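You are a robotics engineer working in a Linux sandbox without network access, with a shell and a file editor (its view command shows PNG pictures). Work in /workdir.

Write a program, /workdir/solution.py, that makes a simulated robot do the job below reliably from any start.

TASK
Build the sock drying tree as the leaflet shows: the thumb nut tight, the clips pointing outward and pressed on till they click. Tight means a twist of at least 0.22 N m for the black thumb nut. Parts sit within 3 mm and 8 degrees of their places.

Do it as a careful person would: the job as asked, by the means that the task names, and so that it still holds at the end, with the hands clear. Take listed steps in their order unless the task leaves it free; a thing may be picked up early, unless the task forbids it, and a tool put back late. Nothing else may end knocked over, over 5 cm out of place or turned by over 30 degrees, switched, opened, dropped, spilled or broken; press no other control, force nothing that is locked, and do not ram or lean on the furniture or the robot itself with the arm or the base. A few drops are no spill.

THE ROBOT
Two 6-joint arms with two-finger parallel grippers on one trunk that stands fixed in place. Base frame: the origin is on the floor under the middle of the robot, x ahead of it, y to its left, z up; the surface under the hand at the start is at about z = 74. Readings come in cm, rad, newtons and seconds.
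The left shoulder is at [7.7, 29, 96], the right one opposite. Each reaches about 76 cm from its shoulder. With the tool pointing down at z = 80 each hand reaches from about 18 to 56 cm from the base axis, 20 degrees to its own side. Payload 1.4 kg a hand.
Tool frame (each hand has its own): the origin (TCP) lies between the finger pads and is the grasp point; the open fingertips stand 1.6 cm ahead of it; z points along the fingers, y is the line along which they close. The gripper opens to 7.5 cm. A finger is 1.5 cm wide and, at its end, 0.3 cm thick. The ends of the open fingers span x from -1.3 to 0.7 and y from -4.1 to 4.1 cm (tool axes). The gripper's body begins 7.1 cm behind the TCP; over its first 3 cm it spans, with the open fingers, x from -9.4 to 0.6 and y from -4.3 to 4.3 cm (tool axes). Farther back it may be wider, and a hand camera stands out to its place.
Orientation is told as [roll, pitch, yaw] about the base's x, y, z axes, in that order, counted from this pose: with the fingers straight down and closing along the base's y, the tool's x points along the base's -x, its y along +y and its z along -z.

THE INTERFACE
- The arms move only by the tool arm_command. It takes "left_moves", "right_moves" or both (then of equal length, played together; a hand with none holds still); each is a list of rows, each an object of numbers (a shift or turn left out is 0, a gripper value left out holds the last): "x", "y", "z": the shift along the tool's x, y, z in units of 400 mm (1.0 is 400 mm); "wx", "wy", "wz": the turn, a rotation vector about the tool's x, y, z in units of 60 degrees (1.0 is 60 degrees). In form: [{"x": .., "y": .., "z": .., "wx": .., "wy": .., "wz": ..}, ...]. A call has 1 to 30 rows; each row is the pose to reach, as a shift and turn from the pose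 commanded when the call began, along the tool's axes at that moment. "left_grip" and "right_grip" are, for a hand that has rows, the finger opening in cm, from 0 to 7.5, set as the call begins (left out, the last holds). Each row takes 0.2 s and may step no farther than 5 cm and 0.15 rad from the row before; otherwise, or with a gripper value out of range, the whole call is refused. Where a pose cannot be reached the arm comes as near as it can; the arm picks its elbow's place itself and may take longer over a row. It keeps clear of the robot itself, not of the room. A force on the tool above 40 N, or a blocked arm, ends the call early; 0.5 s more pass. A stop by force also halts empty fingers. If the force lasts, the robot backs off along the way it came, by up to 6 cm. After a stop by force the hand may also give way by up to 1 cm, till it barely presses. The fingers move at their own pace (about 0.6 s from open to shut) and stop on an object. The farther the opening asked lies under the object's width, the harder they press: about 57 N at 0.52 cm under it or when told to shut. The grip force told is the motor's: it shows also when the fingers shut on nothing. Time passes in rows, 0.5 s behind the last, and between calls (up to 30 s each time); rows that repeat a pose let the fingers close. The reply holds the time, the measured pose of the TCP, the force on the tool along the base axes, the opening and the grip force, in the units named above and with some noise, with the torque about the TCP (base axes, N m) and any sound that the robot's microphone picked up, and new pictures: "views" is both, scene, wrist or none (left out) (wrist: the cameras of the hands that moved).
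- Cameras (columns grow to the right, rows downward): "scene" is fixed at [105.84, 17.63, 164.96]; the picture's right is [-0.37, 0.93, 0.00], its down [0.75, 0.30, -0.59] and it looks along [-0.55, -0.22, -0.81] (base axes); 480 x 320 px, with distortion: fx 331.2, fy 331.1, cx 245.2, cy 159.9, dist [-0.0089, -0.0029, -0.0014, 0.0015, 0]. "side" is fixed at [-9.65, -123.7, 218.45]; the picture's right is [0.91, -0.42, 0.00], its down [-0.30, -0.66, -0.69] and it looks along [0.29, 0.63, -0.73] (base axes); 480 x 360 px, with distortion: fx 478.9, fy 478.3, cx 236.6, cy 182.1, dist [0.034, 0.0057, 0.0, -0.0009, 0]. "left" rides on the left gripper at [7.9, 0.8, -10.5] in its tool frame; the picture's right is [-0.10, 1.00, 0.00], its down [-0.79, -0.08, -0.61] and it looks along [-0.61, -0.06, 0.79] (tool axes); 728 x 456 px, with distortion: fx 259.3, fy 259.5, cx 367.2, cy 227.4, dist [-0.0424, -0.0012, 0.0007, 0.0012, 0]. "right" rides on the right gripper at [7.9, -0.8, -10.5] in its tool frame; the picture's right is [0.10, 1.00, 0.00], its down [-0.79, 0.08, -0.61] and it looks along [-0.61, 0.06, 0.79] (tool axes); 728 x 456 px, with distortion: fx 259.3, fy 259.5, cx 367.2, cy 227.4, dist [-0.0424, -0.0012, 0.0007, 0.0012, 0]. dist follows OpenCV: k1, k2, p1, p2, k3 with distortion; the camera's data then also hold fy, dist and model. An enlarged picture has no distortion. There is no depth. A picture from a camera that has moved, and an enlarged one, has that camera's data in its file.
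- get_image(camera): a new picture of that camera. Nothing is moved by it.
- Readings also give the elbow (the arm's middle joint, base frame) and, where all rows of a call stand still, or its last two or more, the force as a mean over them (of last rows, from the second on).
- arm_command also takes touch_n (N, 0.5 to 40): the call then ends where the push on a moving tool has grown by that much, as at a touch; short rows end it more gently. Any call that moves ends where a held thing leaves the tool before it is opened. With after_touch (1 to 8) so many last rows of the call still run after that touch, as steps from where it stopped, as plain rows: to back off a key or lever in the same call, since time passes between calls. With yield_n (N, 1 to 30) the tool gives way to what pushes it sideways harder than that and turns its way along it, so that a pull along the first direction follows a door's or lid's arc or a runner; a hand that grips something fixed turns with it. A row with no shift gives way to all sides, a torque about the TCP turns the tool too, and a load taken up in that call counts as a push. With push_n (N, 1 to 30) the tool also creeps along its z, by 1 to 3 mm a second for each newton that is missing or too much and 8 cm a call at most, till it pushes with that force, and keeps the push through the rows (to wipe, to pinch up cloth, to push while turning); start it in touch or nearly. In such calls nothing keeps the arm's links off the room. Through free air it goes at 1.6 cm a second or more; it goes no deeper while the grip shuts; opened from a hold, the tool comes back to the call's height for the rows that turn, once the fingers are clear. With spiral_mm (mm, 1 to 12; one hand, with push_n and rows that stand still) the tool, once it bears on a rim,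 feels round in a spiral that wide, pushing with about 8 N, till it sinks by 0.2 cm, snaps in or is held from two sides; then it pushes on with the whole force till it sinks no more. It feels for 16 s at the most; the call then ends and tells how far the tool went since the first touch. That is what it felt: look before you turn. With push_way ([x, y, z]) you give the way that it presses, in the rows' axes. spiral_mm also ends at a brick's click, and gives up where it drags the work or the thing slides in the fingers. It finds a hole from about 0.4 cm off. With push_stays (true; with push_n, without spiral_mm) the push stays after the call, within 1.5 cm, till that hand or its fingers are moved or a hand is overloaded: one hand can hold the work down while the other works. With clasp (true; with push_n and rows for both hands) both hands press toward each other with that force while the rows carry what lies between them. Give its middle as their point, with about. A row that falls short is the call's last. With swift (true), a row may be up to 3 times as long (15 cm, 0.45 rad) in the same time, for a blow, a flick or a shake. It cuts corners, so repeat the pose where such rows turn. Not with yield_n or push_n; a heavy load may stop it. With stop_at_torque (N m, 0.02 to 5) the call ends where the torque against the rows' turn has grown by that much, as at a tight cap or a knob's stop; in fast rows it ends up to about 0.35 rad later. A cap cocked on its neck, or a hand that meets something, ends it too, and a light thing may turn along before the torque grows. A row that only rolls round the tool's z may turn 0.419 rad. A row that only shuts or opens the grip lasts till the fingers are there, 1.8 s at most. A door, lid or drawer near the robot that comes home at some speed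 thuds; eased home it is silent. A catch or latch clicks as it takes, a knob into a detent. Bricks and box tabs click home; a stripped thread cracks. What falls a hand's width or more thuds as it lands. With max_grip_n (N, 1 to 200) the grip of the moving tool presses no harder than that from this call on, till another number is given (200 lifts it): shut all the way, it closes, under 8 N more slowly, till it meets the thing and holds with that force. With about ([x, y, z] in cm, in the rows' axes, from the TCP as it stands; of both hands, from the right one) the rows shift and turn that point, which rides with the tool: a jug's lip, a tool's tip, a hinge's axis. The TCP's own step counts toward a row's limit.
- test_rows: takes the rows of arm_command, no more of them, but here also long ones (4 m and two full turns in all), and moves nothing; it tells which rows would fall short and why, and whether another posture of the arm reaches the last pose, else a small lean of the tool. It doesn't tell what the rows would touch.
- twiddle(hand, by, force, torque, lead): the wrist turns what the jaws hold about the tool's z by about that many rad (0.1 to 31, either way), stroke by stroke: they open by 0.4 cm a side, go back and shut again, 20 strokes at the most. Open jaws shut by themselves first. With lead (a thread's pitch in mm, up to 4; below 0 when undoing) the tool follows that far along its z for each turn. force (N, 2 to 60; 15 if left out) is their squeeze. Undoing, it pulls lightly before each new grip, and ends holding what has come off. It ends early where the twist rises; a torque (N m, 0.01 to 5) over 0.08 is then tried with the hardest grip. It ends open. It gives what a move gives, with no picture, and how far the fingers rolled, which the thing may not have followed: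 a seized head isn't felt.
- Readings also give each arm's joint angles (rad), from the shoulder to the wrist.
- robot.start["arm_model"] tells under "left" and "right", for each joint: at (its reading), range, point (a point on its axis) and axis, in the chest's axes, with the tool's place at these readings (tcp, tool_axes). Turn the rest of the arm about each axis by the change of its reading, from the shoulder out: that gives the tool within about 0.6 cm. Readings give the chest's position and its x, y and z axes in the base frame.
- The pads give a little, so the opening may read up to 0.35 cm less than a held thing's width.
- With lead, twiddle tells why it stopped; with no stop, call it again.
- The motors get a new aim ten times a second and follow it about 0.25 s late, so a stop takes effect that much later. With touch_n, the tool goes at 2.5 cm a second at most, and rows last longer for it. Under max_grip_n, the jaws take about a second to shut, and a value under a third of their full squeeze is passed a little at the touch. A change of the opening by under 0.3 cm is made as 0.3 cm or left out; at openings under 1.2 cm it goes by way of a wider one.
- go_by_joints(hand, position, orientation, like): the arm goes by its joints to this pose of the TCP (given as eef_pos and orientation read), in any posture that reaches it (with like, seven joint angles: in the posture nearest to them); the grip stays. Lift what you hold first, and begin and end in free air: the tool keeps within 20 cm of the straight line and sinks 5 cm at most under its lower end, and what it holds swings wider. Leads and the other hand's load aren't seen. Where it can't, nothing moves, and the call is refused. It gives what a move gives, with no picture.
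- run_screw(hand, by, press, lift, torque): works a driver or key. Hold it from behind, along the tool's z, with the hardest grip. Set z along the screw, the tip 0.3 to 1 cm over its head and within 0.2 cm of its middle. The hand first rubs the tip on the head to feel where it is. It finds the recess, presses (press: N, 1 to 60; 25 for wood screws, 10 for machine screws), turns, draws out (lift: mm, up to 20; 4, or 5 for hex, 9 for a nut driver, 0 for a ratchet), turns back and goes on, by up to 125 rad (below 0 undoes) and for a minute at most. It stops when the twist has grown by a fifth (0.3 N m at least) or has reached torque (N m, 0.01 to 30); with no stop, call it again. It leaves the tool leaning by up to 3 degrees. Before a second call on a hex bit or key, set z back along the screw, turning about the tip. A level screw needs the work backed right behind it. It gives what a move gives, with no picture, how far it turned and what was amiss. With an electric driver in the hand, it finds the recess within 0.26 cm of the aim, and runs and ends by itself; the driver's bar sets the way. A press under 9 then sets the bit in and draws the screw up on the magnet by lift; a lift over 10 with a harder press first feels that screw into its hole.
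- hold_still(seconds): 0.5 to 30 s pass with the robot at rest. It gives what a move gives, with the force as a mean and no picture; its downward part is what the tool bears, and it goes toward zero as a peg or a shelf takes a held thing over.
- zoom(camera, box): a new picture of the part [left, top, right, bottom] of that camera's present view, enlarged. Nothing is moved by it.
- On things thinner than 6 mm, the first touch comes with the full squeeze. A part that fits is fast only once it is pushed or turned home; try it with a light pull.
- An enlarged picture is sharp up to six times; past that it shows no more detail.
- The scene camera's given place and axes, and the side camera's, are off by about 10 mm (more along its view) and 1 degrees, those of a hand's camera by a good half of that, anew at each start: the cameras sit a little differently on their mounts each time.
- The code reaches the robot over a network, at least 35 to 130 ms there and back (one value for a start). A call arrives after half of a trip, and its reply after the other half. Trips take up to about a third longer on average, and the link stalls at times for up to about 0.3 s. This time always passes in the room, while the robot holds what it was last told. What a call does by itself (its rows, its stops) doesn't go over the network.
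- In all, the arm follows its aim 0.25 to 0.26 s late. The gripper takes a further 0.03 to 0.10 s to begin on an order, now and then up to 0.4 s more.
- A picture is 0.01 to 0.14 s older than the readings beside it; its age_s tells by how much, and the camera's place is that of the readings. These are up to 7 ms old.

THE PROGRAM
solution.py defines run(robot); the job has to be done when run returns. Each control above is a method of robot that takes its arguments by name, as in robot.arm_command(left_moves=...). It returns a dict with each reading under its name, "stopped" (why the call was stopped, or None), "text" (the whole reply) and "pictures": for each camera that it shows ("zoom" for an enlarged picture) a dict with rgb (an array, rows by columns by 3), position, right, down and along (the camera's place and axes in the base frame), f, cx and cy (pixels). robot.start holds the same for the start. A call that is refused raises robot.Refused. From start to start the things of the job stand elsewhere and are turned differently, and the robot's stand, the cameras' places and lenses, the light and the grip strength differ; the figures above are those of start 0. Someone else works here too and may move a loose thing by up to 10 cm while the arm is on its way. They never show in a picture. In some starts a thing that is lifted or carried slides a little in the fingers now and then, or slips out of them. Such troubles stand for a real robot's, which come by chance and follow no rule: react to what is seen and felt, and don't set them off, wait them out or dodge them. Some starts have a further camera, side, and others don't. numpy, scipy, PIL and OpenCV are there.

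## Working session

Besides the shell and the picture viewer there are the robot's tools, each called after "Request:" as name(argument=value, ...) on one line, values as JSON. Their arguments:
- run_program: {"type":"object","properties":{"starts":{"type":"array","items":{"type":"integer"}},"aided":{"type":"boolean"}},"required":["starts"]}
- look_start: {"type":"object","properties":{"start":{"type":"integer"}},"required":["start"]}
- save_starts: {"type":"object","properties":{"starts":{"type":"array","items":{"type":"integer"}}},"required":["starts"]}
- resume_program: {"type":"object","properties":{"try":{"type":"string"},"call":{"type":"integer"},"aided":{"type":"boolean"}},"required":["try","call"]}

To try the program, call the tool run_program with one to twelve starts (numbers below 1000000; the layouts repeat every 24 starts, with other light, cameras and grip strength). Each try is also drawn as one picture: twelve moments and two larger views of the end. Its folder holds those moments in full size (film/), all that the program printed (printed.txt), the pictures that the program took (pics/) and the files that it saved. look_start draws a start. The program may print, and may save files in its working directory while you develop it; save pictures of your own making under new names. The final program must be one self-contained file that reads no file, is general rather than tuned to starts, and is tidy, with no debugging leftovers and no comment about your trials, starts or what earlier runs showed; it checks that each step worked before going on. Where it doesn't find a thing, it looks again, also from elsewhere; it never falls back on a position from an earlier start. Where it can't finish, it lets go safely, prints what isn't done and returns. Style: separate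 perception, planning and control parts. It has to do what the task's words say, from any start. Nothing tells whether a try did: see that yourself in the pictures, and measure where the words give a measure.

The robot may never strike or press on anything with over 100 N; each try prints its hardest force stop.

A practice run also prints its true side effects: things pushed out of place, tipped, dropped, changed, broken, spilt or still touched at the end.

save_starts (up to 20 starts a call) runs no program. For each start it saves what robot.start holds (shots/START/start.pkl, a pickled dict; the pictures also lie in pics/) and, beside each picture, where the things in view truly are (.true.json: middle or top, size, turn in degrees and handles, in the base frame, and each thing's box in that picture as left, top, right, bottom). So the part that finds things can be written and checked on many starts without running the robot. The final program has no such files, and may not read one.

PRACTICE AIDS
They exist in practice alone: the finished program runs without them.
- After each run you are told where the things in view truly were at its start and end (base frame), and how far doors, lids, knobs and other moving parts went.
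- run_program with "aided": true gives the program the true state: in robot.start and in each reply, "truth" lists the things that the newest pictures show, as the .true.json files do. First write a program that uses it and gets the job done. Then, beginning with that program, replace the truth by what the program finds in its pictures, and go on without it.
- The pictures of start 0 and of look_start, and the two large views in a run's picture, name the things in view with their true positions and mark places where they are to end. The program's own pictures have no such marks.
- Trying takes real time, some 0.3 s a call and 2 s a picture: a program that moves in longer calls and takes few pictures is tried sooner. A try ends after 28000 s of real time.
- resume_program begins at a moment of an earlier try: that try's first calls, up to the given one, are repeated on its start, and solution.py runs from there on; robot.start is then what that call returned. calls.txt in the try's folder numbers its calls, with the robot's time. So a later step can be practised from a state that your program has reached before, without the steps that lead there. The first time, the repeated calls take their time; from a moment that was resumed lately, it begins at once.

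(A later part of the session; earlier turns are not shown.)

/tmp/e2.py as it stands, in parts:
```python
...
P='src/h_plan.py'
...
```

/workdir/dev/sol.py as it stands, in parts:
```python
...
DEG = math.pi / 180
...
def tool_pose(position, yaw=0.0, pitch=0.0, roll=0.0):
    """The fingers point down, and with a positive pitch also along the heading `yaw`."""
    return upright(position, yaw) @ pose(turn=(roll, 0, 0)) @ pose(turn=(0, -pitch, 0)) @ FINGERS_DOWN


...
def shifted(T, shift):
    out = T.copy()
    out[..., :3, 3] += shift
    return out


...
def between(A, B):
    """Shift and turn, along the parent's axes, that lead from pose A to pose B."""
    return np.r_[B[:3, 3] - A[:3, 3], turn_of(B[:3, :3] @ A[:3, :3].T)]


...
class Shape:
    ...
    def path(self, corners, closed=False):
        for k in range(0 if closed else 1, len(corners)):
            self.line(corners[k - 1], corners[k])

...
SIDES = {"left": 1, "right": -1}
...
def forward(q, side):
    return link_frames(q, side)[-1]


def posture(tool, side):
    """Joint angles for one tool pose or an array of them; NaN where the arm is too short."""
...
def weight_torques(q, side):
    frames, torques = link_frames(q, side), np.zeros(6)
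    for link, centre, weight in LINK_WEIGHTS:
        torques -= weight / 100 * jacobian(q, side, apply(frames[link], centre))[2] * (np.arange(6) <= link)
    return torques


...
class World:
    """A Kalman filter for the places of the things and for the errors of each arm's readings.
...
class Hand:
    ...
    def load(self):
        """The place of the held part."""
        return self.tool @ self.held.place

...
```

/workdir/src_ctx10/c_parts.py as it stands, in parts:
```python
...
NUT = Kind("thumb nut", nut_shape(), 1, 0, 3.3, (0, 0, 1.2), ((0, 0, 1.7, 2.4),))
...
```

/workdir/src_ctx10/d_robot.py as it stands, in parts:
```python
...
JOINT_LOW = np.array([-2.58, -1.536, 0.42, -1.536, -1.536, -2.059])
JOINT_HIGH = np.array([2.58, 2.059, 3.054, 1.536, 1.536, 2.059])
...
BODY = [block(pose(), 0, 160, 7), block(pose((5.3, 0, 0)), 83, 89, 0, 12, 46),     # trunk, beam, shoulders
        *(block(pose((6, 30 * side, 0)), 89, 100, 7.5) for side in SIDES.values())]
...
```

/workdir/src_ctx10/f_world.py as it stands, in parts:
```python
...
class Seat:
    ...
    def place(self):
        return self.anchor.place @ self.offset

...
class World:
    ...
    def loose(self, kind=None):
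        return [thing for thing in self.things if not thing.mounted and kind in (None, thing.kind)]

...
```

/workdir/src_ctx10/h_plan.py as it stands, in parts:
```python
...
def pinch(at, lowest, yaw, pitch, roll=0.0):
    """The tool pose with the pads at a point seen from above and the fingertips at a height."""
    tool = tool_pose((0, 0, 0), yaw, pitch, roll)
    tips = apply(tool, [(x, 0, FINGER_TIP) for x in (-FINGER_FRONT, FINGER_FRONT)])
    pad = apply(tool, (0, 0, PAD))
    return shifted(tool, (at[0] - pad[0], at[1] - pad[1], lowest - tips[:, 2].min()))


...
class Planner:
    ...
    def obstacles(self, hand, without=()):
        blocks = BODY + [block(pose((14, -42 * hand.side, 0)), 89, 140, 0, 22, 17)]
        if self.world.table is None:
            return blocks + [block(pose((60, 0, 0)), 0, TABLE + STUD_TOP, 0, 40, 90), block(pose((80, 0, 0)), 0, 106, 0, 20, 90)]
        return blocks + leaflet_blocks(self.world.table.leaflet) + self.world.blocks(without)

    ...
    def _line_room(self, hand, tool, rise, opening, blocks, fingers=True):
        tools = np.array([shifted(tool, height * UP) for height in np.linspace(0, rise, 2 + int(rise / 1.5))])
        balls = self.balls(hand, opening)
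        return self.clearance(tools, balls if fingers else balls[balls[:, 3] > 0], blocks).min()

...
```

```bash
cd /workdir && cp -r src src_ctx10 && cat dev/t_gauge2.py && cat dev/devtools.py && cat dev/cfg.py
```

```text
import sys,pickle; sys.path.insert(0,'/workdir/dev')
from sol import *
from scipy.optimize import least_squares
np.set_printoptions(precision=1,suppress=True,linewidth=200,floatmode='fixed',sign=' ')
out=pickle.load(open('/tmp/gauge.pkl','rb')); res={}
for s in sorted(out,key=lambda s:s%24):
  o=out[s]
  for n,side in SIDES.items():
    D=o['data'][n]; Q=np.array([d[0] for d in D]); rel=np.array([d[1] for d in D]); tr=np.array([d[2] for d in D]); W=np.array([weight_torques(q,side) for q in Q])
    sl=np.array([d[3] in('arm','clip') for d in D]); dist=np.linalg.norm(rel[:,:3,3],axis=1); ray=rel[:,:3,3]/dist[:,None]
    def f(x,raw=False):
        cam=shifted(forward(Q+x[:6]*DEG+W*(World.SAG_MEAN*(1+x[6:12])),side),x[12:15])@nudged(o['mounts'][n],x[15:21]*[1,1,1,DEG,DEG,DEG])
        pr=np.linalg.inv(cam)@tr; e=pr[:,:3,3]-rel[:,:3,3]; dp=(e*ray).sum(1); lat=e-dp[:,None]*ray
        if raw: return np.median(np.linalg.norm(lat,axis=1))*10
        w=cam@rel; yaw=wrap(np.arctan2(w[:,1,0],w[:,0,0])-np.arctan2(tr[:,1,0],tr[:,0,0]))/DEG*sl
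        return np.r_[(lat/(0.07+0.002*dist[:,None])).ravel(),dp/(0.1+0.03*dist),yaw/0.8,x[:6]/3,x[6:12]/0.8,x[12:15]/2,x[15:18]/0.08,x[18:21]/0.3]
    r=least_squares(f,np.zeros(21)); r=least_squares(f,r.x,loss='soft_l1'); x=r.x; res[s,n]=x
    print(f'{s%24:2d}',n[0],'d',x[:6],'base',x[12:15],'res %.1f'%f(x,True),'| mine',o['errors'][n][:6]/DEG)
pickle.dump(res,open('/tmp/gauge2.pkl','wb'))
import numpy as np, cv2, pickle, time, os, sys
np.set_printoptions(precision=2,suppress=True,linewidth=200)
class DevStop(Exception): pass
class Dev:
    Stop=DevStop
    def __init__(s): s.n=0; s.k=0; s.f=None; s.G=None; s.truth=None; s.t0=time.time(); s.clock=0; s.moves=[]
    def begin(s,robot):
        os.makedirs('dbg',exist_ok=True); s.f=open('dbg/log.txt','w',buffering=1); s.robot=robot; s.state=None
        cfg=dict(); exec(open('/workdir/dev/cfg.py').read(),cfg); s.cfg=cfg
        if robot.start.get('clock',1)>0.5 or 'left_eef_pos' not in robot.start:
            s.state=pickle.load(open(cfg['RESUME'],'rb')); s.n=s.state['n']; s.k=s.state['k']
            class P:
                start=s.state['start']
                def __getattr__(_,a): return getattr(robot,a)
            s.robot=P()
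        return s.robot
    def checkpoint(s,job):
        w=job.world; T=w.things
        st=dict(n=s.n,k=s.k,start=s.robot.start,errors=w.errors,mounts=w.mounts,cov=w.covariance,table=w.table and w.table.__dict__,
            things=[dict(t.__dict__,kind=t.kind.name,seat=t.seat and (T.index(t.seat.anchor),t.seat.offset,t.seat.gates)) for t in T],
            hands=[dict({k:v for k,v in h.__dict__.items() if k not in('robot','world','held')},held=h.held and dict(h.held.__dict__,kind=h.held.kind.name)) for h in job.hands],gains=job.eyes.gains,site=job.planner.site,
            setbacks=job.planner.setbacks,job={k:v for k,v in job.__dict__.items() if isinstance(v,(bool,int,float,np.ndarray))},active=job.active and job.active.name)
        pickle.dump(st,open(f'dbg/ck{s.n:04d}.pkl','wb')); s.log('checkpoint',s.n,'sim %.0f real %.0f'%(s.clock,time.time()-s.t0))
        stop=s.cfg.get('STOP')
        if stop and sum(t.mounted for t in T)>=stop: s.world(job); job.MOST_TROUBLES=-1; raise DevStop
    def restore(s,job,st=None):
        st=st or s.state; G=s.G
        if getattr(s,'cfg',{}).get('EXTRA'): exec(open(s.cfg['EXTRA']).read(),dict(G,job=job))
        if not st: return
        w=job.world; K={k.name:k for k in G['KINDS']}
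        w.errors,w.mounts,w.covariance=st['errors'],st['mounts'],st['cov']
        if st['table']: w.table=G['TableMap'].__new__(G['TableMap']); w.table.__dict__.update(st['table']); w.table.__dict__.setdefault('edges',np.array([[1,0,-26.],[0,1,68],[0,-1,48]]))
        for d in st['things']:
            t=G['Thing'](None,None,None); t.__dict__.update(d); t.kind=K[d['kind']]; w.things.append(t)
        for t in w.things:
            if t.seat: t.seat=G['Seat'](w.things[t.seat[0]],*t.seat[1:])
        for h,d in zip(job.hands,st['hands']):
            h.__dict__.update(d)
            if h.held: h.held=G['Held'](**dict(h.held,kind=K[h.held['kind']]))
            if h.name==st['active']: job.active=h
        job.eyes.gains=st['gains']; job.planner.site=st['site']; job.planner.setbacks=st.get('setbacks',[]); job.__dict__.update(st['job'])
        if hasattr(job,'after_restore'): job.after_restore()
    def trouble(s,job,t):
        import traceback
        s.log('TROUBLE',t,[f.name for f in traceback.extract_tb(t.__traceback__)]); s.troubles=getattr(s,'troubles',0)+1
        if s.troubles>s.cfg.get('TROUBLES',99): s.world(job); raise DevStop
    def guard(s):
        import contextlib; return contextlib.suppress(DevStop)
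    def call(s): s.n+=1
    def note(s,*a):
        if s.f: print(f'{s.n:4d}',*[round(float(x),3) if isinstance(x,(float,np.floating)) else 'seen' if type(x).__name__=='Fit' else x for x in a],file=s.f)
    def log(s,*a): s.note('##',*a)
    def reply(s,hand,r):
        s.clock=r.get('clock',0)
        extra=[l for l in r['text'].split('\n') if not l.startswith(('left_','right_','chest','clock','stops so far')) and 'joints allow' not in l and l.strip()]
        if extra or r['stopped']: s.log('reply',r['stopped'],extra)
    def follow(s,h,goal,shake):
        s.note('move' if shake is None else 'ease',h.name[0],h.tool[:3,3],'miss',np.round((h.q-goal)*1000,1),'F',h.force,'T',h.torque,'w',h.width)
    def raw(s,view): return cv2.imencode('.jpg',np.ascontiguousarray(view.raw),[1,96,cv2.IMWRITE_JPEG_SAMPLING_FACTOR,cv2.IMWRITE_JPEG_SAMPLING_FACTOR_444])[1]
    def fit(s,name,view,shape,guess,spread,blockers,starts,fit):
        if not view or not fit: s.note('fit',name,'no view'); return
        G=s.G; d=G['between'](guess,fit.place); s.k+=1
        s.note('fit',s.k,name,'OK' if fit.good else 'BAD','seen %.1f out %.2f det %.2f col %.2f'%(fit.seen,fit.outline,fit.detail,fit.colour),'at',fit.place[:3,3],'yaw %.1f tilt %.1f'%(G['yaw_of'](fit.place)*57.3,G['tilt_of'](fit.place)*57.3),'d',d[:3]*10,d[3:]*57.3)
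        if not s.f: return
        pickle.dump(dict(n=s.n,name=name,lens=(view.place,view.focal,view.centre,view.bend),gain=view.gain,raw=s.raw(view),shape=s.key(shape),guess=guess,spread=spread,blockers=[(s.key(a),b) for a,b in blockers],starts=starts,place=fit.place),open(f'dbg/f{s.k:03d}.pkl','wb'))
    def key(s,shape):
        for k in s.G['KINDS']:
            if k.shape is shape: return k.name
        return float(2*np.abs(shape.corners[0][:,1]).min())
    def draw(s,view,shape,place,blockers,text):
        im=np.ascontiguousarray((np.clip(view.rgb,0,1)*255).astype(np.uint8)[:,:,::-1]); e=s.G['visible_edges'](view,shape,place,blockers)
        for u,o in zip(e.pixels,e.outline): cv2.circle(im,tuple(np.round(u*8).astype(int).tolist()),7,(255,0,255) if o else (255,255,0),-1,cv2.LINE_AA,3)
        cv2.putText(im,text,(4,445),0,.7,(0,255,255),2); return im
    def glance(s,view,covered,found):
        found=[(p.kind,p.pixel,p.yaw) for p in found]
        s.k+=1; s.note('glance',s.k,[k.name for k,_,_ in found])
        if not s.f: return
        im=np.ascontiguousarray((np.clip(view.rgb,0,1)*255).astype(np.uint8)[:,:,::-1]); cv2.drawContours(im,cv2.findContours(covered,0,1)[0],-1,(0,255,255),1)
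        for k,u,y in found: cv2.putText(im,k.name[:4],tuple(u.astype(int).tolist()),0,.45,(255,0,255),1)
        cv2.putText(im,str(s.k),(4,445),0,.7,(0,255,255),2); cv2.imwrite(f'dbg/f{s.k:03d}.jpg',im)
        pickle.dump(dict(n=s.n,name='glance',lens=(view.place,view.focal,view.centre,view.bend),gain=view.gain,raw=s.raw(view),covered=np.packbits(covered)),open(f'dbg/f{s.k:03d}.pkl','wb'))
    def hexagon(s,view,stand,yaws,scores,blockers):
        s.k+=1; s.note('hex',s.k,'best %.0f'%(yaws[scores.argmax()]*57.3),np.round(scores[::3],1))
        if view and s.f:
            im=np.ascontiguousarray((np.clip(view.rgb,0,1)*255).astype(np.uint8)[:,:,::-1]); cv2.imwrite(f'dbg/f{s.k:03d}.jpg',im)
            pickle.dump(dict(n=s.n,name='hex',lens=(view.place,view.focal,view.centre,view.bend),gain=view.gain,raw=s.raw(view),place=stand.place,blockers=[(s.key(a),b) for a,b in blockers]),open(f'dbg/f{s.k:03d}.pkl','wb'))
    def world(s,job):
        G=s.G; w=job.world
        for t in sorted(w.things,key=lambda t:t.kind.name):
            c={'arm':4.3,'clip':2.2}.get(t.kind.name,0); s.log('thing',t.kind.name,G['apply'](t.place,(c,0,0)),'yaw %.1f tilt %.1f'%(G['yaw_of'](t.place)*57.3,G['tilt_of'](t.place)*57.3),t.sightings,'mounted'*t.mounted)
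        for h in job.hands: s.log('cal',h.name,w.errors[h.name][:12]*57.3,'mount',G['between'](h.given_mount,w.mounts[h.name])*[1,1,1,57,57,57],'bias',h.bias*1000)
        if w.table:
            L=w.table.leaflet; s.log('leaflet',None if L is None else (L[:3,3],round(G['yaw_of'](L)*57.3)))
            inl=w.table.from_edge(np.stack(np.meshgrid(*map(np.arange,w.table.SIZE),indexing='ij'),-1)*.5+w.table.ORIGIN); s.log('edges',w.table.edges.ravel()); im=cv2.cvtColor(np.clip((inl*20+80)*(inl>0),0,255).astype(np.uint8),8); P=lambda p:tuple(((p[:2]-w.table.ORIGIN)/w.table.CELL)[::-1].astype(int).tolist())
            for t in w.things:
                for p in G['apply'](t.place,t.kind.probes): cv2.circle(im,P(p),1,(0,0,255),-1)
            if L is not None: cv2.line(im,P(G['apply'](L,(0,21,0))),P(G['apply'](L,(0,-21,0))),(0,255,0),1)
            cv2.imwrite('dbg/map.png',im)
        s.log('time real %.0f cpu %.0f sim %.0f'%(time.time()-s.t0,time.process_time(),s.clock)); pickle.dump(s.moves,open('dbg/moves.pkl','wb'))
DEV=Dev()
RESUME='/workdir/dev/resume.pkl'
STOP=None
TROUBLES=12
```

```bash
cd /workdir && cat dev/fake.py dev/off.py && cat dev/t_gauge.py
```

```text
#!/usr/bin/env python3
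# ideal robot, for the planner only. usage: fake.py layout|checkpoint.pkl ...
import sys,json,pickle,glob,time,io; sys.path.insert(0,'/workdir/dev')
from sol import *
import sol
NAMES={'drying tree stand':STAND,'drip collar':DRIP,'yellow hub':HUB,'green arm':ARM,'blue clamp collar':CLAMP,'orange sock clip':CLIP}
def layout(job,s,rng):
    T={}
    for f in glob.glob(f'/workdir/shots/{s}/pics/*.true.json'):
        for t in json.load(open(f))['things']: T[tuple(t['centre'])]=t
    w=job.world
    for c,t in T.items():
        k=NAMES[t['name']]; w.add(k,upright((*c[:2],TABLE),t['yaw']*DEG)@pose((-{ARM:4.3,CLIP:2.2}.get(k,0),0,0)),(0,0,0),(0,0,0))
    tm=TableMap.__new__(TableMap); tm.leaflet=None; top=np.zeros(tm.SIZE,np.uint8); top[10:-1,14:276]=1
    w.table=tm
    pts=np.vstack([apply(t.place,t.kind.probes) for t in w.things]); st=w.loose(STAND)[0].middle
    tm.edges=np.array([[1,0,-min(28,pts[:,0].min()-1.5)],[0,1,max(66,2-pts[:,1].min())],[0,-1,max(46,pts[:,1].max()+2)]])
    y=st[1]+rng.uniform(-8,8); yaw=rng.uniform(-25,25)*DEG
    for x in np.arange(60,85):
        tm.leaflet=upright((x,y,TABLE),yaw)
        if distances(pts,leaflet_blocks(tm.leaflet)).min()>3: break
    while True:
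        p=np.array([rng.uniform(25,62),rng.uniform(-50,5),TABLE])
        if distances(p[None]+.5*UP,job.planner.obstacles(job.hands[0])).min()>5: break
    w.add(NUT,upright(p),(0,0,0),(0,0,0))
def fake(arg,verbose):
    rng=np.random.default_rng(abs(hash(arg))%1000 if not arg.isdigit() else int(arg))
    class R:
        start=pickle.load(open(f'/workdir/shots/{int(arg)%24 if arg.isdigit() else 0}/start.pkl','rb')); Refused=KeyError
    job=Job(R); DEV.cfg={}; DEV.checkpoint=lambda j:None; DEV.world=lambda j:None; DEV.troubles=0; ev=[]
    DEV.note=lambda *a: (ev.append(a), print(*a) if verbose and a[1] not in('offset','gripped','confirm','turn','slide','press','nut') else 0) if a[0]=='##' else None
    if arg.isdigit(): layout(job,int(arg)%24,rng)
    else: DEV.restore(job,pickle.load(open(arg,'rb')))
    def follow(s,postures,opening=None,**k):
        P=np.array(postures)
        if ((P<JOINT_LOW-.02)|(P>JOINT_HIGH+.02)).any(): DEV.log('LIMIT',P[-1])
        s.q=postures[-1]; s.heard='snap'; s.torque=np.array([0,0,.6])
        if opening is not None: s.opening=s.width=opening
    def grip(s,o): s.opening=o; s.width=o or s.next_width
    Hand.follow=follow; Hand.grip=grip; Hand.reset_aim=lambda s:None
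    for h in job.hands: h.q=h.readings_for(job.station(h,*job.PARKED))
    g=job.close_on
    def grasp(pick): pick.hand.next_width=pick.grasp.width; g(pick)
    job.close_on=grasp
    t0=job.tighten
    def tighten():
        for h in job.hands: h.next_width=3.3
        t0()
    job.tighten=tighten
    for n in 'sight sight_held sight_fingers glance examine search'.split(): setattr(job.eyes,n,lambda *a,**k:True)
    job.eyes.hex_scores=lambda *a,y=rng.integers(60): (np.arange(60)==y)*1.
    exec(open('/workdir/dev/fake_extra.py').read(),globals(),locals())
    job.MOST_TROUBLES=4; t=time.process_time(); out=io.StringIO()
    import contextlib
    try:
        with contextlib.redirect_stdout(sys.stdout if verbose else out): job.build()
    except Trouble as e: ev.append(('##','TROUBLE','fatal '+str(e)))
    print(arg,'mounted',sum(t.mounted for t in job.world.things),'picks',sum(e[1]=='grasp' for e in ev),'staged',[e[2][:4] for e in ev if e[1]=='put down'],'maxcost %.1f'%max([e[6] for e in ev if e[1]=='grasp']+[0]),'cpu %.0f'%(time.process_time()-t),sorted({str(e[1:]) for e in ev if e[1] in('TROUBLE','LIMIT')})[:3],flush=True)
if __name__=='__main__':
    for a in sys.argv[1:]:
        if a!='-v': fake(a,'-v' in sys.argv)
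import sys,pickle; sys.path.insert(0,'/workdir/dev')
from sol import *
def load(run,ck,layout):
    class R:
        start=pickle.load(open(f'/workdir/shots/{layout}/start.pkl','rb')); Refused=KeyError
    job=Job(R); DEV.cfg={}; DEV.restore(job,pickle.load(open(f'/workdir/runs/{run}/dbg/ck{ck:04d}.pkl','rb'))); return job
import sys,pickle,glob,json,re,os; sys.path.insert(0,'/workdir/dev')
from sol import *
np.set_printoptions(precision=2,suppress=True,linewidth=200)
NAME={'stand':'stand','drip':'drip','hub':'hub','arm':'arm','clamp':'clamp','clip':'clip'}
out={}
for run in sorted(glob.glob('/workdir/runs/032_*')+glob.glob('/workdir/runs/028_*')):
    s=int(run.split('start')[1]); lay=s%24
    truth=[t for f in glob.glob(f'/workdir/shots/{lay}/pics/*.true.json') for t in json.load(open(f))['things']]
    cks=sorted(glob.glob(run+'/dbg/ck*.pkl')); ck=pickle.load(open(cks[-1],'rb'))
    cams={}
    for f in glob.glob(run+'/pics/*.json'):
        d=json.load(open(f)); cams[(d['f'],d['cx'],d['cy'])]=d
    hand=None; data={'left':[],'right':[]}; moved=[]
    for l in open(run+'/dbg/log.txt'):
        m=re.match(r'\s*\d+ (move|ease) ([lr]) ',l)
        if m: hand={'l':'left','r':'right'}[m[2]]
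        m=re.match(r'\s*\d+ ## grasp .*?\[([^\]]*)\]',l)
        if m: lastg=np.array(m[1].split(),float)
        if '## gripped' in l: moved.append(lastg)
        m=re.match(r'\s*\d+ fit (\d+) (?:new )?(stand|drip|hub|arm|clamp|clip)(?: collar)? OK seen \S+ out (\S+) det (\S+)',l)
        if m and float(m[3])>0.88 and float(m[4])>0.85:
            p=pickle.load(open(f'{run}/dbg/f{int(m[1]):03d}.pkl','rb')); L=p['lens']; c=cams.get((L[1][0],L[2][0],L[2][1]))
            if c is None or p['place'][2,3]>75.5: continue
            off={'arm':4.3,'clip':2.2}.get(m[2],0); mid=apply(p['place'],(off,0,0))
            if any(apart(mid,g)<1.5 for g in moved): continue
            t=min((t for t in truth if m[2] in t['name']),key=lambda t:apart(t['centre'],mid))
            if apart(t['centre'],mid)>5.5 or (off and abs(wrap(yaw_of(p['place'])-t['yaw']*DEG))>8*DEG): continue
            if m[2]=='stand' and moved: continue
            H=[h for h in ck['hands'] if h['name']==hand][0]
            q=posture(camera_pose(c)@inverse(H['given_mount']),SIDES[hand])
            data[hand].append((q,inverse(L[0])@p['place']@pose((off,0,0)),upright((*t['centre'][:2],74),t['yaw']*DEG),m[2]))
    out[s]=dict(data=data,errors=ck['errors'],mounts=ck['mounts'])
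pickle.dump(out,open('/tmp/gauge.pkl','wb')); print({s:[len(v) for v in o['data'].values()] for s,o in out.items()})
```

```bash
cd /workdir && cat > dev/t_gauge3.py <<'EOF'
import sys,pickle; sys.path.insert(0,'/workdir/dev')
from sol import *
from scipy.optimize import least_squares
np.set_printoptions(precision=2,suppress=True,linewidth=200,floatmode='fixed',sign=' ')
res=pickle.load(open('/tmp/gauge2.pkl','rb'))
X=np.array(list(res.values())); S=np.array([SIDES[n] for s,n in res])
print(len(X)); 
for sd in (1,-1): print('side',sd,'mean',X[S==sd][:,:6].mean(0),X[S==sd][:,12:15].mean(0),'sd',X[S==sd][:,:6].std(0),X[S==sd][:,12:15].std(0))
print('sag',X[:,6:12].mean(0),X[:,6:12].std(0))
def err(p):
    E=[]
    for x,side in zip(X,S):
        q=posture(tool_pose((p[0],p[1]*side,p[2]),p[3]*side*DEG,p[4]*DEG),side)
        E.append(between(forward(q,side),shifted(forward(q+x[:6]*DEG+weight_torques(q,side)*World.SAG_MEAN*(1+x[6:12]),side),x[12:15])))
    return np.array(E)
r=least_squares(lambda p:(err(p)[:,:3]-err(p)[:,:3].mean(0)).ravel(),[46,30,80,0,0]); print(r.x, err(r.x).mean(0)*[1,1,1,57,57,57],err(r.x).std(0)*[1,1,1,57,57,57])
for p in ([46,30,80,0,0],[40,30,85,0,0],[40,30,80,0,0],[36,30,90,0,0],[35,3,90,-40,0]): print(p,err(p).mean(0)*[1,1,1,57,57,57],err(p).std(0)*[1,1,1,57,57,57],np.abs(err(p)[:,:3]).max(0))
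EOF
python3 dev/t_gauge3.py
```

```text
48
side 1 mean [-0.14 -1.22  0.73 -0.52  0.09 -0.29] [ 0.32  0.03  0.18] sd [ 0.35  0.34  0.50  2.49  1.22  1.63] [ 1.05  0.20  0.20]
side -1 mean [ 0.13 -1.07  0.89 -0.16 -0.29  0.30] [ 0.54  0.01  0.28] sd [ 0.35  0.95  0.54  2.23  1.13  2.26] [ 0.94  0.23  0.54]
sag [ 0.00  0.69  0.01 -0.09  0.13 -0.00] [ 0.00  0.62  0.12  0.27  0.10  0.00]
[ 41.07  27.83  93.83  11.50   3.01] [ 0.07 -0.02  0.11 -0.12  0.26 -0.02] [ 0.12  0.15  0.09  1.20  2.48  1.98]
[46, 30, 80, 0, 0] [ 0.03 -0.01  0.13 -0.11  0.36 -0.01] [ 0.20  0.16  0.11  1.19  2.50  1.99] [ 1.23  0.69  0.44]
[40, 30, 85, 0, 0] [ 0.03 -0.01  0.16 -0.11  0.23 -0.01] [ 0.16  0.16  0.12  1.19  2.48  1.99] [ 0.92  0.67  0.45]
[40, 30, 80, 0, 0] [ 0.02 -0.01  0.20 -0.11  0.22 -0.01] [ 0.20  0.16  0.12  1.19  2.49  1.99] [ 1.21  0.67  0.54]
[36, 30, 90, 0, 0] [ 0.04 -0.01  0.15 -0.11  0.14 -0.01] [ 0.13  0.16  0.14  1.19  2.47  1.99] [ 0.62  0.65  0.46]
[35, 3, 90, -40, 0] [ 0.15 -0.08  0.10 -0.29  0.13 -0.01] [ 0.31  0.70  0.10  1.96  1.96  1.99] [ 0.85  1.66  0.35]
```

```bash
cd /workdir && cp /tmp/gauge2.pkl dev/gauge2.pkl && cp /tmp/gauge.pkl dev/gauge.pkl; ls runs | tail -30 | tr '\n' ' '; grep -n "nut" runs/032_start101/dbg/log.txt | cut -c1-170 | head -20; ls runs/032_start101/dbg/ck* | tail -5; cat dev/fake_extra.py | head -20; grep -h "thing thumb nut" runs/0*/dbg/log.txt | grep -v mounted | awk -F'[][]' '{print $2}' | awk '{printf "(%.0f,%.0f) ", $1,$2}'
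```

```text
028_start15 028_start16 028_start17 028_start18 028_start19 028_start21 028_start22 028_start23 028_start4 028_start8 029_start13 030_start13 031_start1 031_start11 031_start3 031_start5 031_start7 031_start9 032_start101 032_start102 032_start103 032_start105 032_start106 032_start107 032_start108 032_start116 032_start96 032_start97 032_start98 032_start99 25:  26 glance 19 ['stand', 'drip collar', 'arm', 'arm', 'arm', 'arm', 'arm', 'clamp collar', 'thumb nut', 'clip', 'clip', 'clip', 'clip', 'clip', 'clip']
29:  30 fit 23 new thumb nut OK seen 18.6 out 0.70 det 0.72 col 1.00 at [ 82.13 -44.04  74.01] yaw -0.0 tilt 0.0 d [-0.57  1.41  0.08] [-0.01  0.   -0.01]
39:  40 glance 32 ['arm', 'arm', 'arm', 'clamp collar', 'thumb nut', 'thumb nut', 'clip']
41:  42 fit 34 new thumb nut BAD seen 6.5 out 0.21 det 0.23 col 0.21 at [24.92 26.3  73.99] yaw 0.0 tilt 0.0 d [-10.5   76.06  -0.1 ] [ 0.02 -0.02  0.02]
42:  43 fit 35 new thumb nut BAD seen 17.7 out 0.23 det 0.18 col 0.01 at [28.32 14.69 74.05] yaw 0.0 tilt 0.1 d [-0.75 -0.83  0.48] [-0.06  0.1   0.03]
68:  70 glance 54 ['arm', 'arm', 'arm', 'arm', 'clamp collar', 'thumb nut', 'clip', 'clip', 'clip']
70:  72 fit 56 new thumb nut OK seen 18.3 out 0.99 det 0.99 col 1.00 at [ 77.12 -40.04  73.65] yaw -0.0 tilt 0.3 d [ 8.02 -2.37 -3.48] [ 0.25  0.19 -0.04]
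75:  76 ## gone thumb nut [ 78.01 -44.55  75.2 ]
78:  78 glance 61 ['arm', 'arm', 'arm', 'arm', 'clamp collar', 'thumb nut', 'clip']
80:  80 fit 63 new thumb nut OK seen 15.2 out 0.86 det 0.86 col 0.99 at [ 76.94 -43.73  74.82] yaw 0.2 tilt 0.9 d [-10.72   7.06   8.2 ] [-0.62 -0.61  0.2 ]
86:  83 ## surplus thumb nut [ 75.14 -41.59  75.2 ]
100:  96 glance 77 ['stand', 'arm', 'arm', 'thumb nut', 'thumb nut', 'clip', 'clip', 'clip', 'clip', 'clip', 'clip']
102:  98 fit 79 new thumb nut BAD seen 18.3 out 0.22 det 0.17 col 0.52 at [ 33.5  -83.38  74.03] yaw 0.0 tilt 0.0 d [-5.21 17.82  0.28] [-0.02  0.    0.  ]
103:  99 fit 80 new thumb nut OK seen 15.1 out 0.93 det 0.91 col 1.00 at [ 76.55 -43.15  74.06] yaw 0.1 tilt 0.1 d [-1.16 -0.54  0.56] [-0.04 -0.07  0.08]
106: 101 ## gone thumb nut [ 76.87 -40.02  75.2 ]
114: 109 glance 88 ['drip collar', 'thumb nut', 'thumb nut', 'thumb nut', 'thumb nut', 'clip', 'clip', 'clip', 'clip']
116: 111 fit 90 thumb nut OK seen 17.8 out 0.99 det 0.97 col 1.00 at [ 75.35 -39.91  73.98] yaw 0.1 tilt 0.0 d [-0.43 15.25 -0.12] [-0.02 -0.02  0.01]
117: 112 fit 91 new thumb nut BAD seen 18.1 out 0.40 det 0.31 col 0.46 at [ 36.27 -83.71  73.96] yaw 0.0 tilt 0.0 d [-11.09  -0.39  -0.44] [ 0.03 -0.03  0.03]
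135: 113 ## thing thumb nut [ 75.5  -40.38  74.01] yaw 0.1 tilt 0.0 2 
159: 126 glance 98 ['arm', 'arm', 'thumb nut', 'clip', 'clip']
runs/032_start101/dbg/ck1075.pkl
runs/032_start101/dbg/ck1079.pkl
runs/032_start101/dbg/ck1080.pkl
runs/032_start101/dbg/ck1084.pkl
runs/032_start101/dbg/ck1085.pkl
(53,-30) (35,-3) (53,-31) (35,-3) (53,-31) (53,-30) (35,-3) (45,21) (53,-30) (40,-39) (40,-40) (50,-49) (30,-35) (34,-53) (34,-53) (47,-32) (47,-33) (58,-55) (58,-55) (64,-26) (64,-26) (30,-38) (29,-38) (33,-17) (33,-17) (75,-39) (75,-38) (35,-39) (35,-39) (30,-27) (73,-27) (48,-23) (43,-35) (42,-35) (23,-12) (50,-24) (35,-58) (49,-12) (64,-27) (64,-27) (39,-39) (39,-39) (33,-17) (23,-23) (40,-36) (39,-40) (39,-39) (30,-35) (30,-35) (29,-38) (29,-38) (75,-39) (75,-39) (34,-39) (34,-39) (30,-27) (30,-27) (76,-40) (75,-40) (36,-3) (34,-39) (30,-26) (50,-49) (30,-35) (34,-53) (58,-54) (53,-30) (39,-40) (47,-32) (29,-38) 
```

View /workdir/shots/5/pics/000_scene.png

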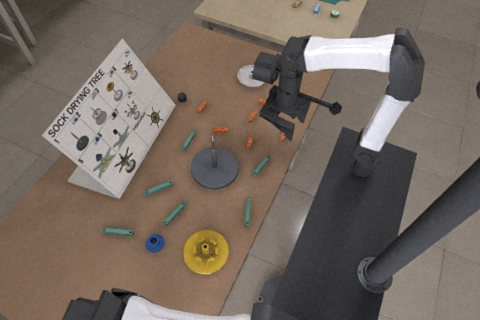

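```bash
cd /workdir && cat > /tmp/t1.py <<'EOF'
import sys; sys.path.insert(0,'/workdir/dev')
from off import *
job=load('032_start101',1085,5); P=job.planner; w=job.world; h=job.hands[1]; t=w.loose(NUT)[0]
print(t.middle, w.errors['right'][:6]/DEG, w.table.leaflet[:3,3])
B=P.obstacles(h,[t]); R=[]
for yaw in range(-45,31,15):
  for pitch in (35,40,45,50,55,60):
    tool=t.place@pinch((0,0),0.55,yaw*DEG,pitch*DEG); q=posture(tool,-1)-w.errors['right'][:6]
    room=np.minimum(q-JOINT_LOW,JOINT_HIGH-q)
    if np.isfinite(q).all(): print(yaw,pitch,'jointroom %.2f j%d'%(room.min(),room.argmin()+1),'room %.2f'%P._line_room(h,tool,3.5,5.55,B),'body %.2f'%P._line_room(h,tool,3.5,5.55,B,False),'table only %.2f'%P._line_room(h,tool,3.5,5.55,BODY,False))
EOF
python3 /tmp/t1.py; grep -h "grasp thumb nut" runs/0*start5/dbg/log.txt runs/0*start101/dbg/log.txt; grep "TROUBLE" runs/032_start101/dbg/log.txt | cut -c1-150 | tail -6; grep -h "grasp thumb nut" runs/0*/dbg/log.txt | grep -E "pitch (4|5)" | cut -c1-150
```

```text
[ 75.29 -39.54  75.2 ] [-0.64 -0.6   0.54  1.2   0.38  5.81] [ 74.95 -14.75  74.  ]
-30 55 jointroom 0.05 j3 room -0.54 body -0.54 table only -0.54
-30 60 jointroom 0.32 j3 room -1.86 body -1.86 table only -1.86
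-15 55 jointroom 0.30 j3 room -0.53 body -0.53 table only -0.53
-15 60 jointroom 0.48 j3 room -1.85 body -1.85 table only -1.85
0 55 jointroom 0.29 j3 room -0.53 body -0.53 table only -0.53
0 60 jointroom 0.48 j3 room -1.85 body -1.85 table only -1.85
15 55 jointroom 0.02 j3 room -0.53 body -0.53 table only -0.53
15 60 jointroom 0.31 j3 room -1.85 body -1.85 table only -1.85
 645 ## TROUBLE the drip collar doesn't go all the way down ['build', 'advance', 'mount', 'lower_home']
1069 ## TROUBLE neither hand can take the thumb nut ['build', 'advance', 'rescue']
1074 ## TROUBLE neither hand can take the thumb nut ['build', 'advance', 'rescue']
1079 ## TROUBLE neither hand can take the thumb nut ['build', 'advance', 'rescue']
1084 ## TROUBLE neither hand can take the thumb nut ['build', 'advance', 'rescue']
1089 ## TROUBLE neither hand can take the thumb nut ['build', 'advance', 'rescue']
  99 ## grasp thumb nut left [35.23 -3.03 75.14] cost 1.084 pitch 5.0 skew 0.0
 501 ## grasp thumb nut right [ 73.21 -27.09  75.17] cost 9.386 pitch 45.0 skew 0.0
 571 ## grasp thumb nut right [ 22.8  -22.86  75.18] cost 2.763 pitch 5.0 skew 0.0
1362 ## grasp thumb nut right [ 73.15 -27.1   75.17] cost 0 pitch 45.0 skew 0.0
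  99 ## grasp thumb nut left [35.5  -2.84 75.2 ] cost 1.072 pitch 5.0 skew 0.0
```

```bash
cd /workdir && cat dev/scen_lib.py | head -40; cat build.py; cat > /tmp/t2.py <<'EOF'
import sys,json,glob,pickle; sys.path.insert(0,'/workdir/dev')
from sol import *
res=pickle.load(open('/workdir/dev/gauge2.pkl','rb')); print(sorted({s%24 for s,n in res}))
for s in range(24):
    T={tuple(t['centre']) for f in glob.glob(f'/workdir/shots/{s}/pics/*.true.json') for t in json.load(open(f))['things']}
    T=np.array(list(T)); print(s,'y %.0f %.0f'%(T[:,1].min(),T[:,1].max()),'x %.0f'%T[:,0].min(), len(glob.glob(f'/workdir/shots/{s}/pics/*side.png')),end=' | ')
EOF
python3 /tmp/t2.py
```

```text
P=job.planner; W=job.world
def settle_down():
    for _ in range(12):
        step=job.next_step()
        if not(step==job.recover or getattr(step,'func',None)==job.rescue): break
        DEV.checkpoint(job)
        try: step()
        except Trouble as t: DEV.trouble(job,t); job.troubled,job.lost_near=True,t.lost_near
    DEV.log('SETTLED missing',[k.name for k in W.missing],'askew',[t.kind.name for t in W.things if t.askew])
def drop(label,kind,middles,turn=(0,0,0),yaws=range(0,360,20)):
    """middles(thing) -> list of points for the part's middle"""
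    DEV.log('SCENARIO',label); best=None
    for t in W.loose(kind):
        for h in job.hands:
            G=[g for g in grasps_of(kind) if not g.skew][::1 if kind.slender else 2]
            pk=P.picks(h,kind,t.place,G,P.obstacles(h,[t]))
            ms=middles(t)
            if not ms: continue
            places=np.array([upright(m,y*DEG)@pose(turn=np.array(turn)*DEG)@pose(-np.array(kind.middle)) for m in ms for y in yaws])
            for g in sorted(pk,key=lambda g:pk[g]+g.cost)[:8 if kind.slender else 200]:
                c=P.strain(h,places@g.tool)+pk[g]+g.cost
                for k in np.argsort(c)[:5]:
                    if c[k]<np.inf and (best is None or c[k]<best[0]) and P._line_room(h,places[k]@g.tool,1,min(7.5,g.width+2),P.obstacles(h,[t]))>0.5: best=(c[k],Pick(h,t,g,0),places[k])
    if not best: DEV.log('SKIPPED'); return
    _,pick,place=best; h=pick.hand
    try:
        job.take(pick); job.travel(h,place@pick.grasp.tool)
        job.lost_near=apply(h.load,kind.middle); DEV.log('DROP at',job.lost_near); w=h.held.width; h.held=None; h.grip(min(7.5,w+2))
        if abs(h.tool[2,1])>.3: h.glide(h.tool@pose((0,0,-4)),pace=4,learn=0)
    except Trouble as t: DEV.trouble(job,t); job.lost_near=t.lost_near
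    job.troubled=True; settle_down()
def over(kind,dz,off=(0,0,0)): return lambda t:[apply(o.place,np.add(o.kind.middle,off))+dz*UP for o in W.things if o.kind is kind and o is not t]
def free(kind,dz):
    def f(t):
        pl,room=P.free_places(DRIP,[t]); return [p[:3,3]+dz*UP for p in pl[::18][::3]]
    return f
def topple(label,kind,sign,twice=False):
    DEV.log('SCENARIO',label)
    m=np.array([kind.middle[0],0,kind.height/2]); roll=lambda a:pose(m,(a*DEG,0,0))@pose(-m)
    real=Grasp.__dict__['for_laying']
#!/usr/bin/env python3
import sys,glob,re
final='final' in sys.argv
text=''.join(open(f).read() for f in sorted(glob.glob('/workdir/src/*.py')))
if final:
    text=''.join(l for l in text.splitlines(True) if not l.rstrip().endswith('# dev'))
else:
    text=text.replace('import itertools\n','import itertools\nimport sys; sys.path.insert(0,"/workdir/dev")\nfrom devtools import DEV; DEV.G=globals()\n',1)
open('/workdir/solution.py','w').write(text)
if not final: open('/workdir/dev/sol.py','w').write(text)
compile(text,'solution.py','exec')
[0, 1, 2, 3, 4, 5, 6, 7, 8, 9, 10, 11, 12, 13, 14, 15, 16, 17, 18, 19, 20, 21, 22, 23]
0 y -54 37 x 31 1 | 1 y -56 39 x 27 1 | 2 y -62 32 x 24 1 | 3 y -47 38 x 19 1 | 4 y -45 44 x 21 1 | 5 y -62 16 x 33 1 | 6 y -35 46 x 23 1 | 7 y -36 44 x 36 1 | 8 y -49 32 x 25 1 | 9 y -52 26 x 22 1 | 10 y -66 25 x 27 1 | 11 y -42 42 x 27 1 | 12 y -61 23 x 25 1 | 13 y -46 49 x 33 1 | 14 y -45 34 x 35 1 | 15 y -37 44 x 31 1 | 16 y -47 37 x 33 1 | 17 y -50 45 x 26 1 | 18 y -57 36 x 26 1 | 19 y -63 31 x 32 1 | 20 y -44 38 x 34 1 | 21 y -31 48 x 21 1 | 22 y -48 47 x 28 1 | 23 y -47 36 x 26 1 | 
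```

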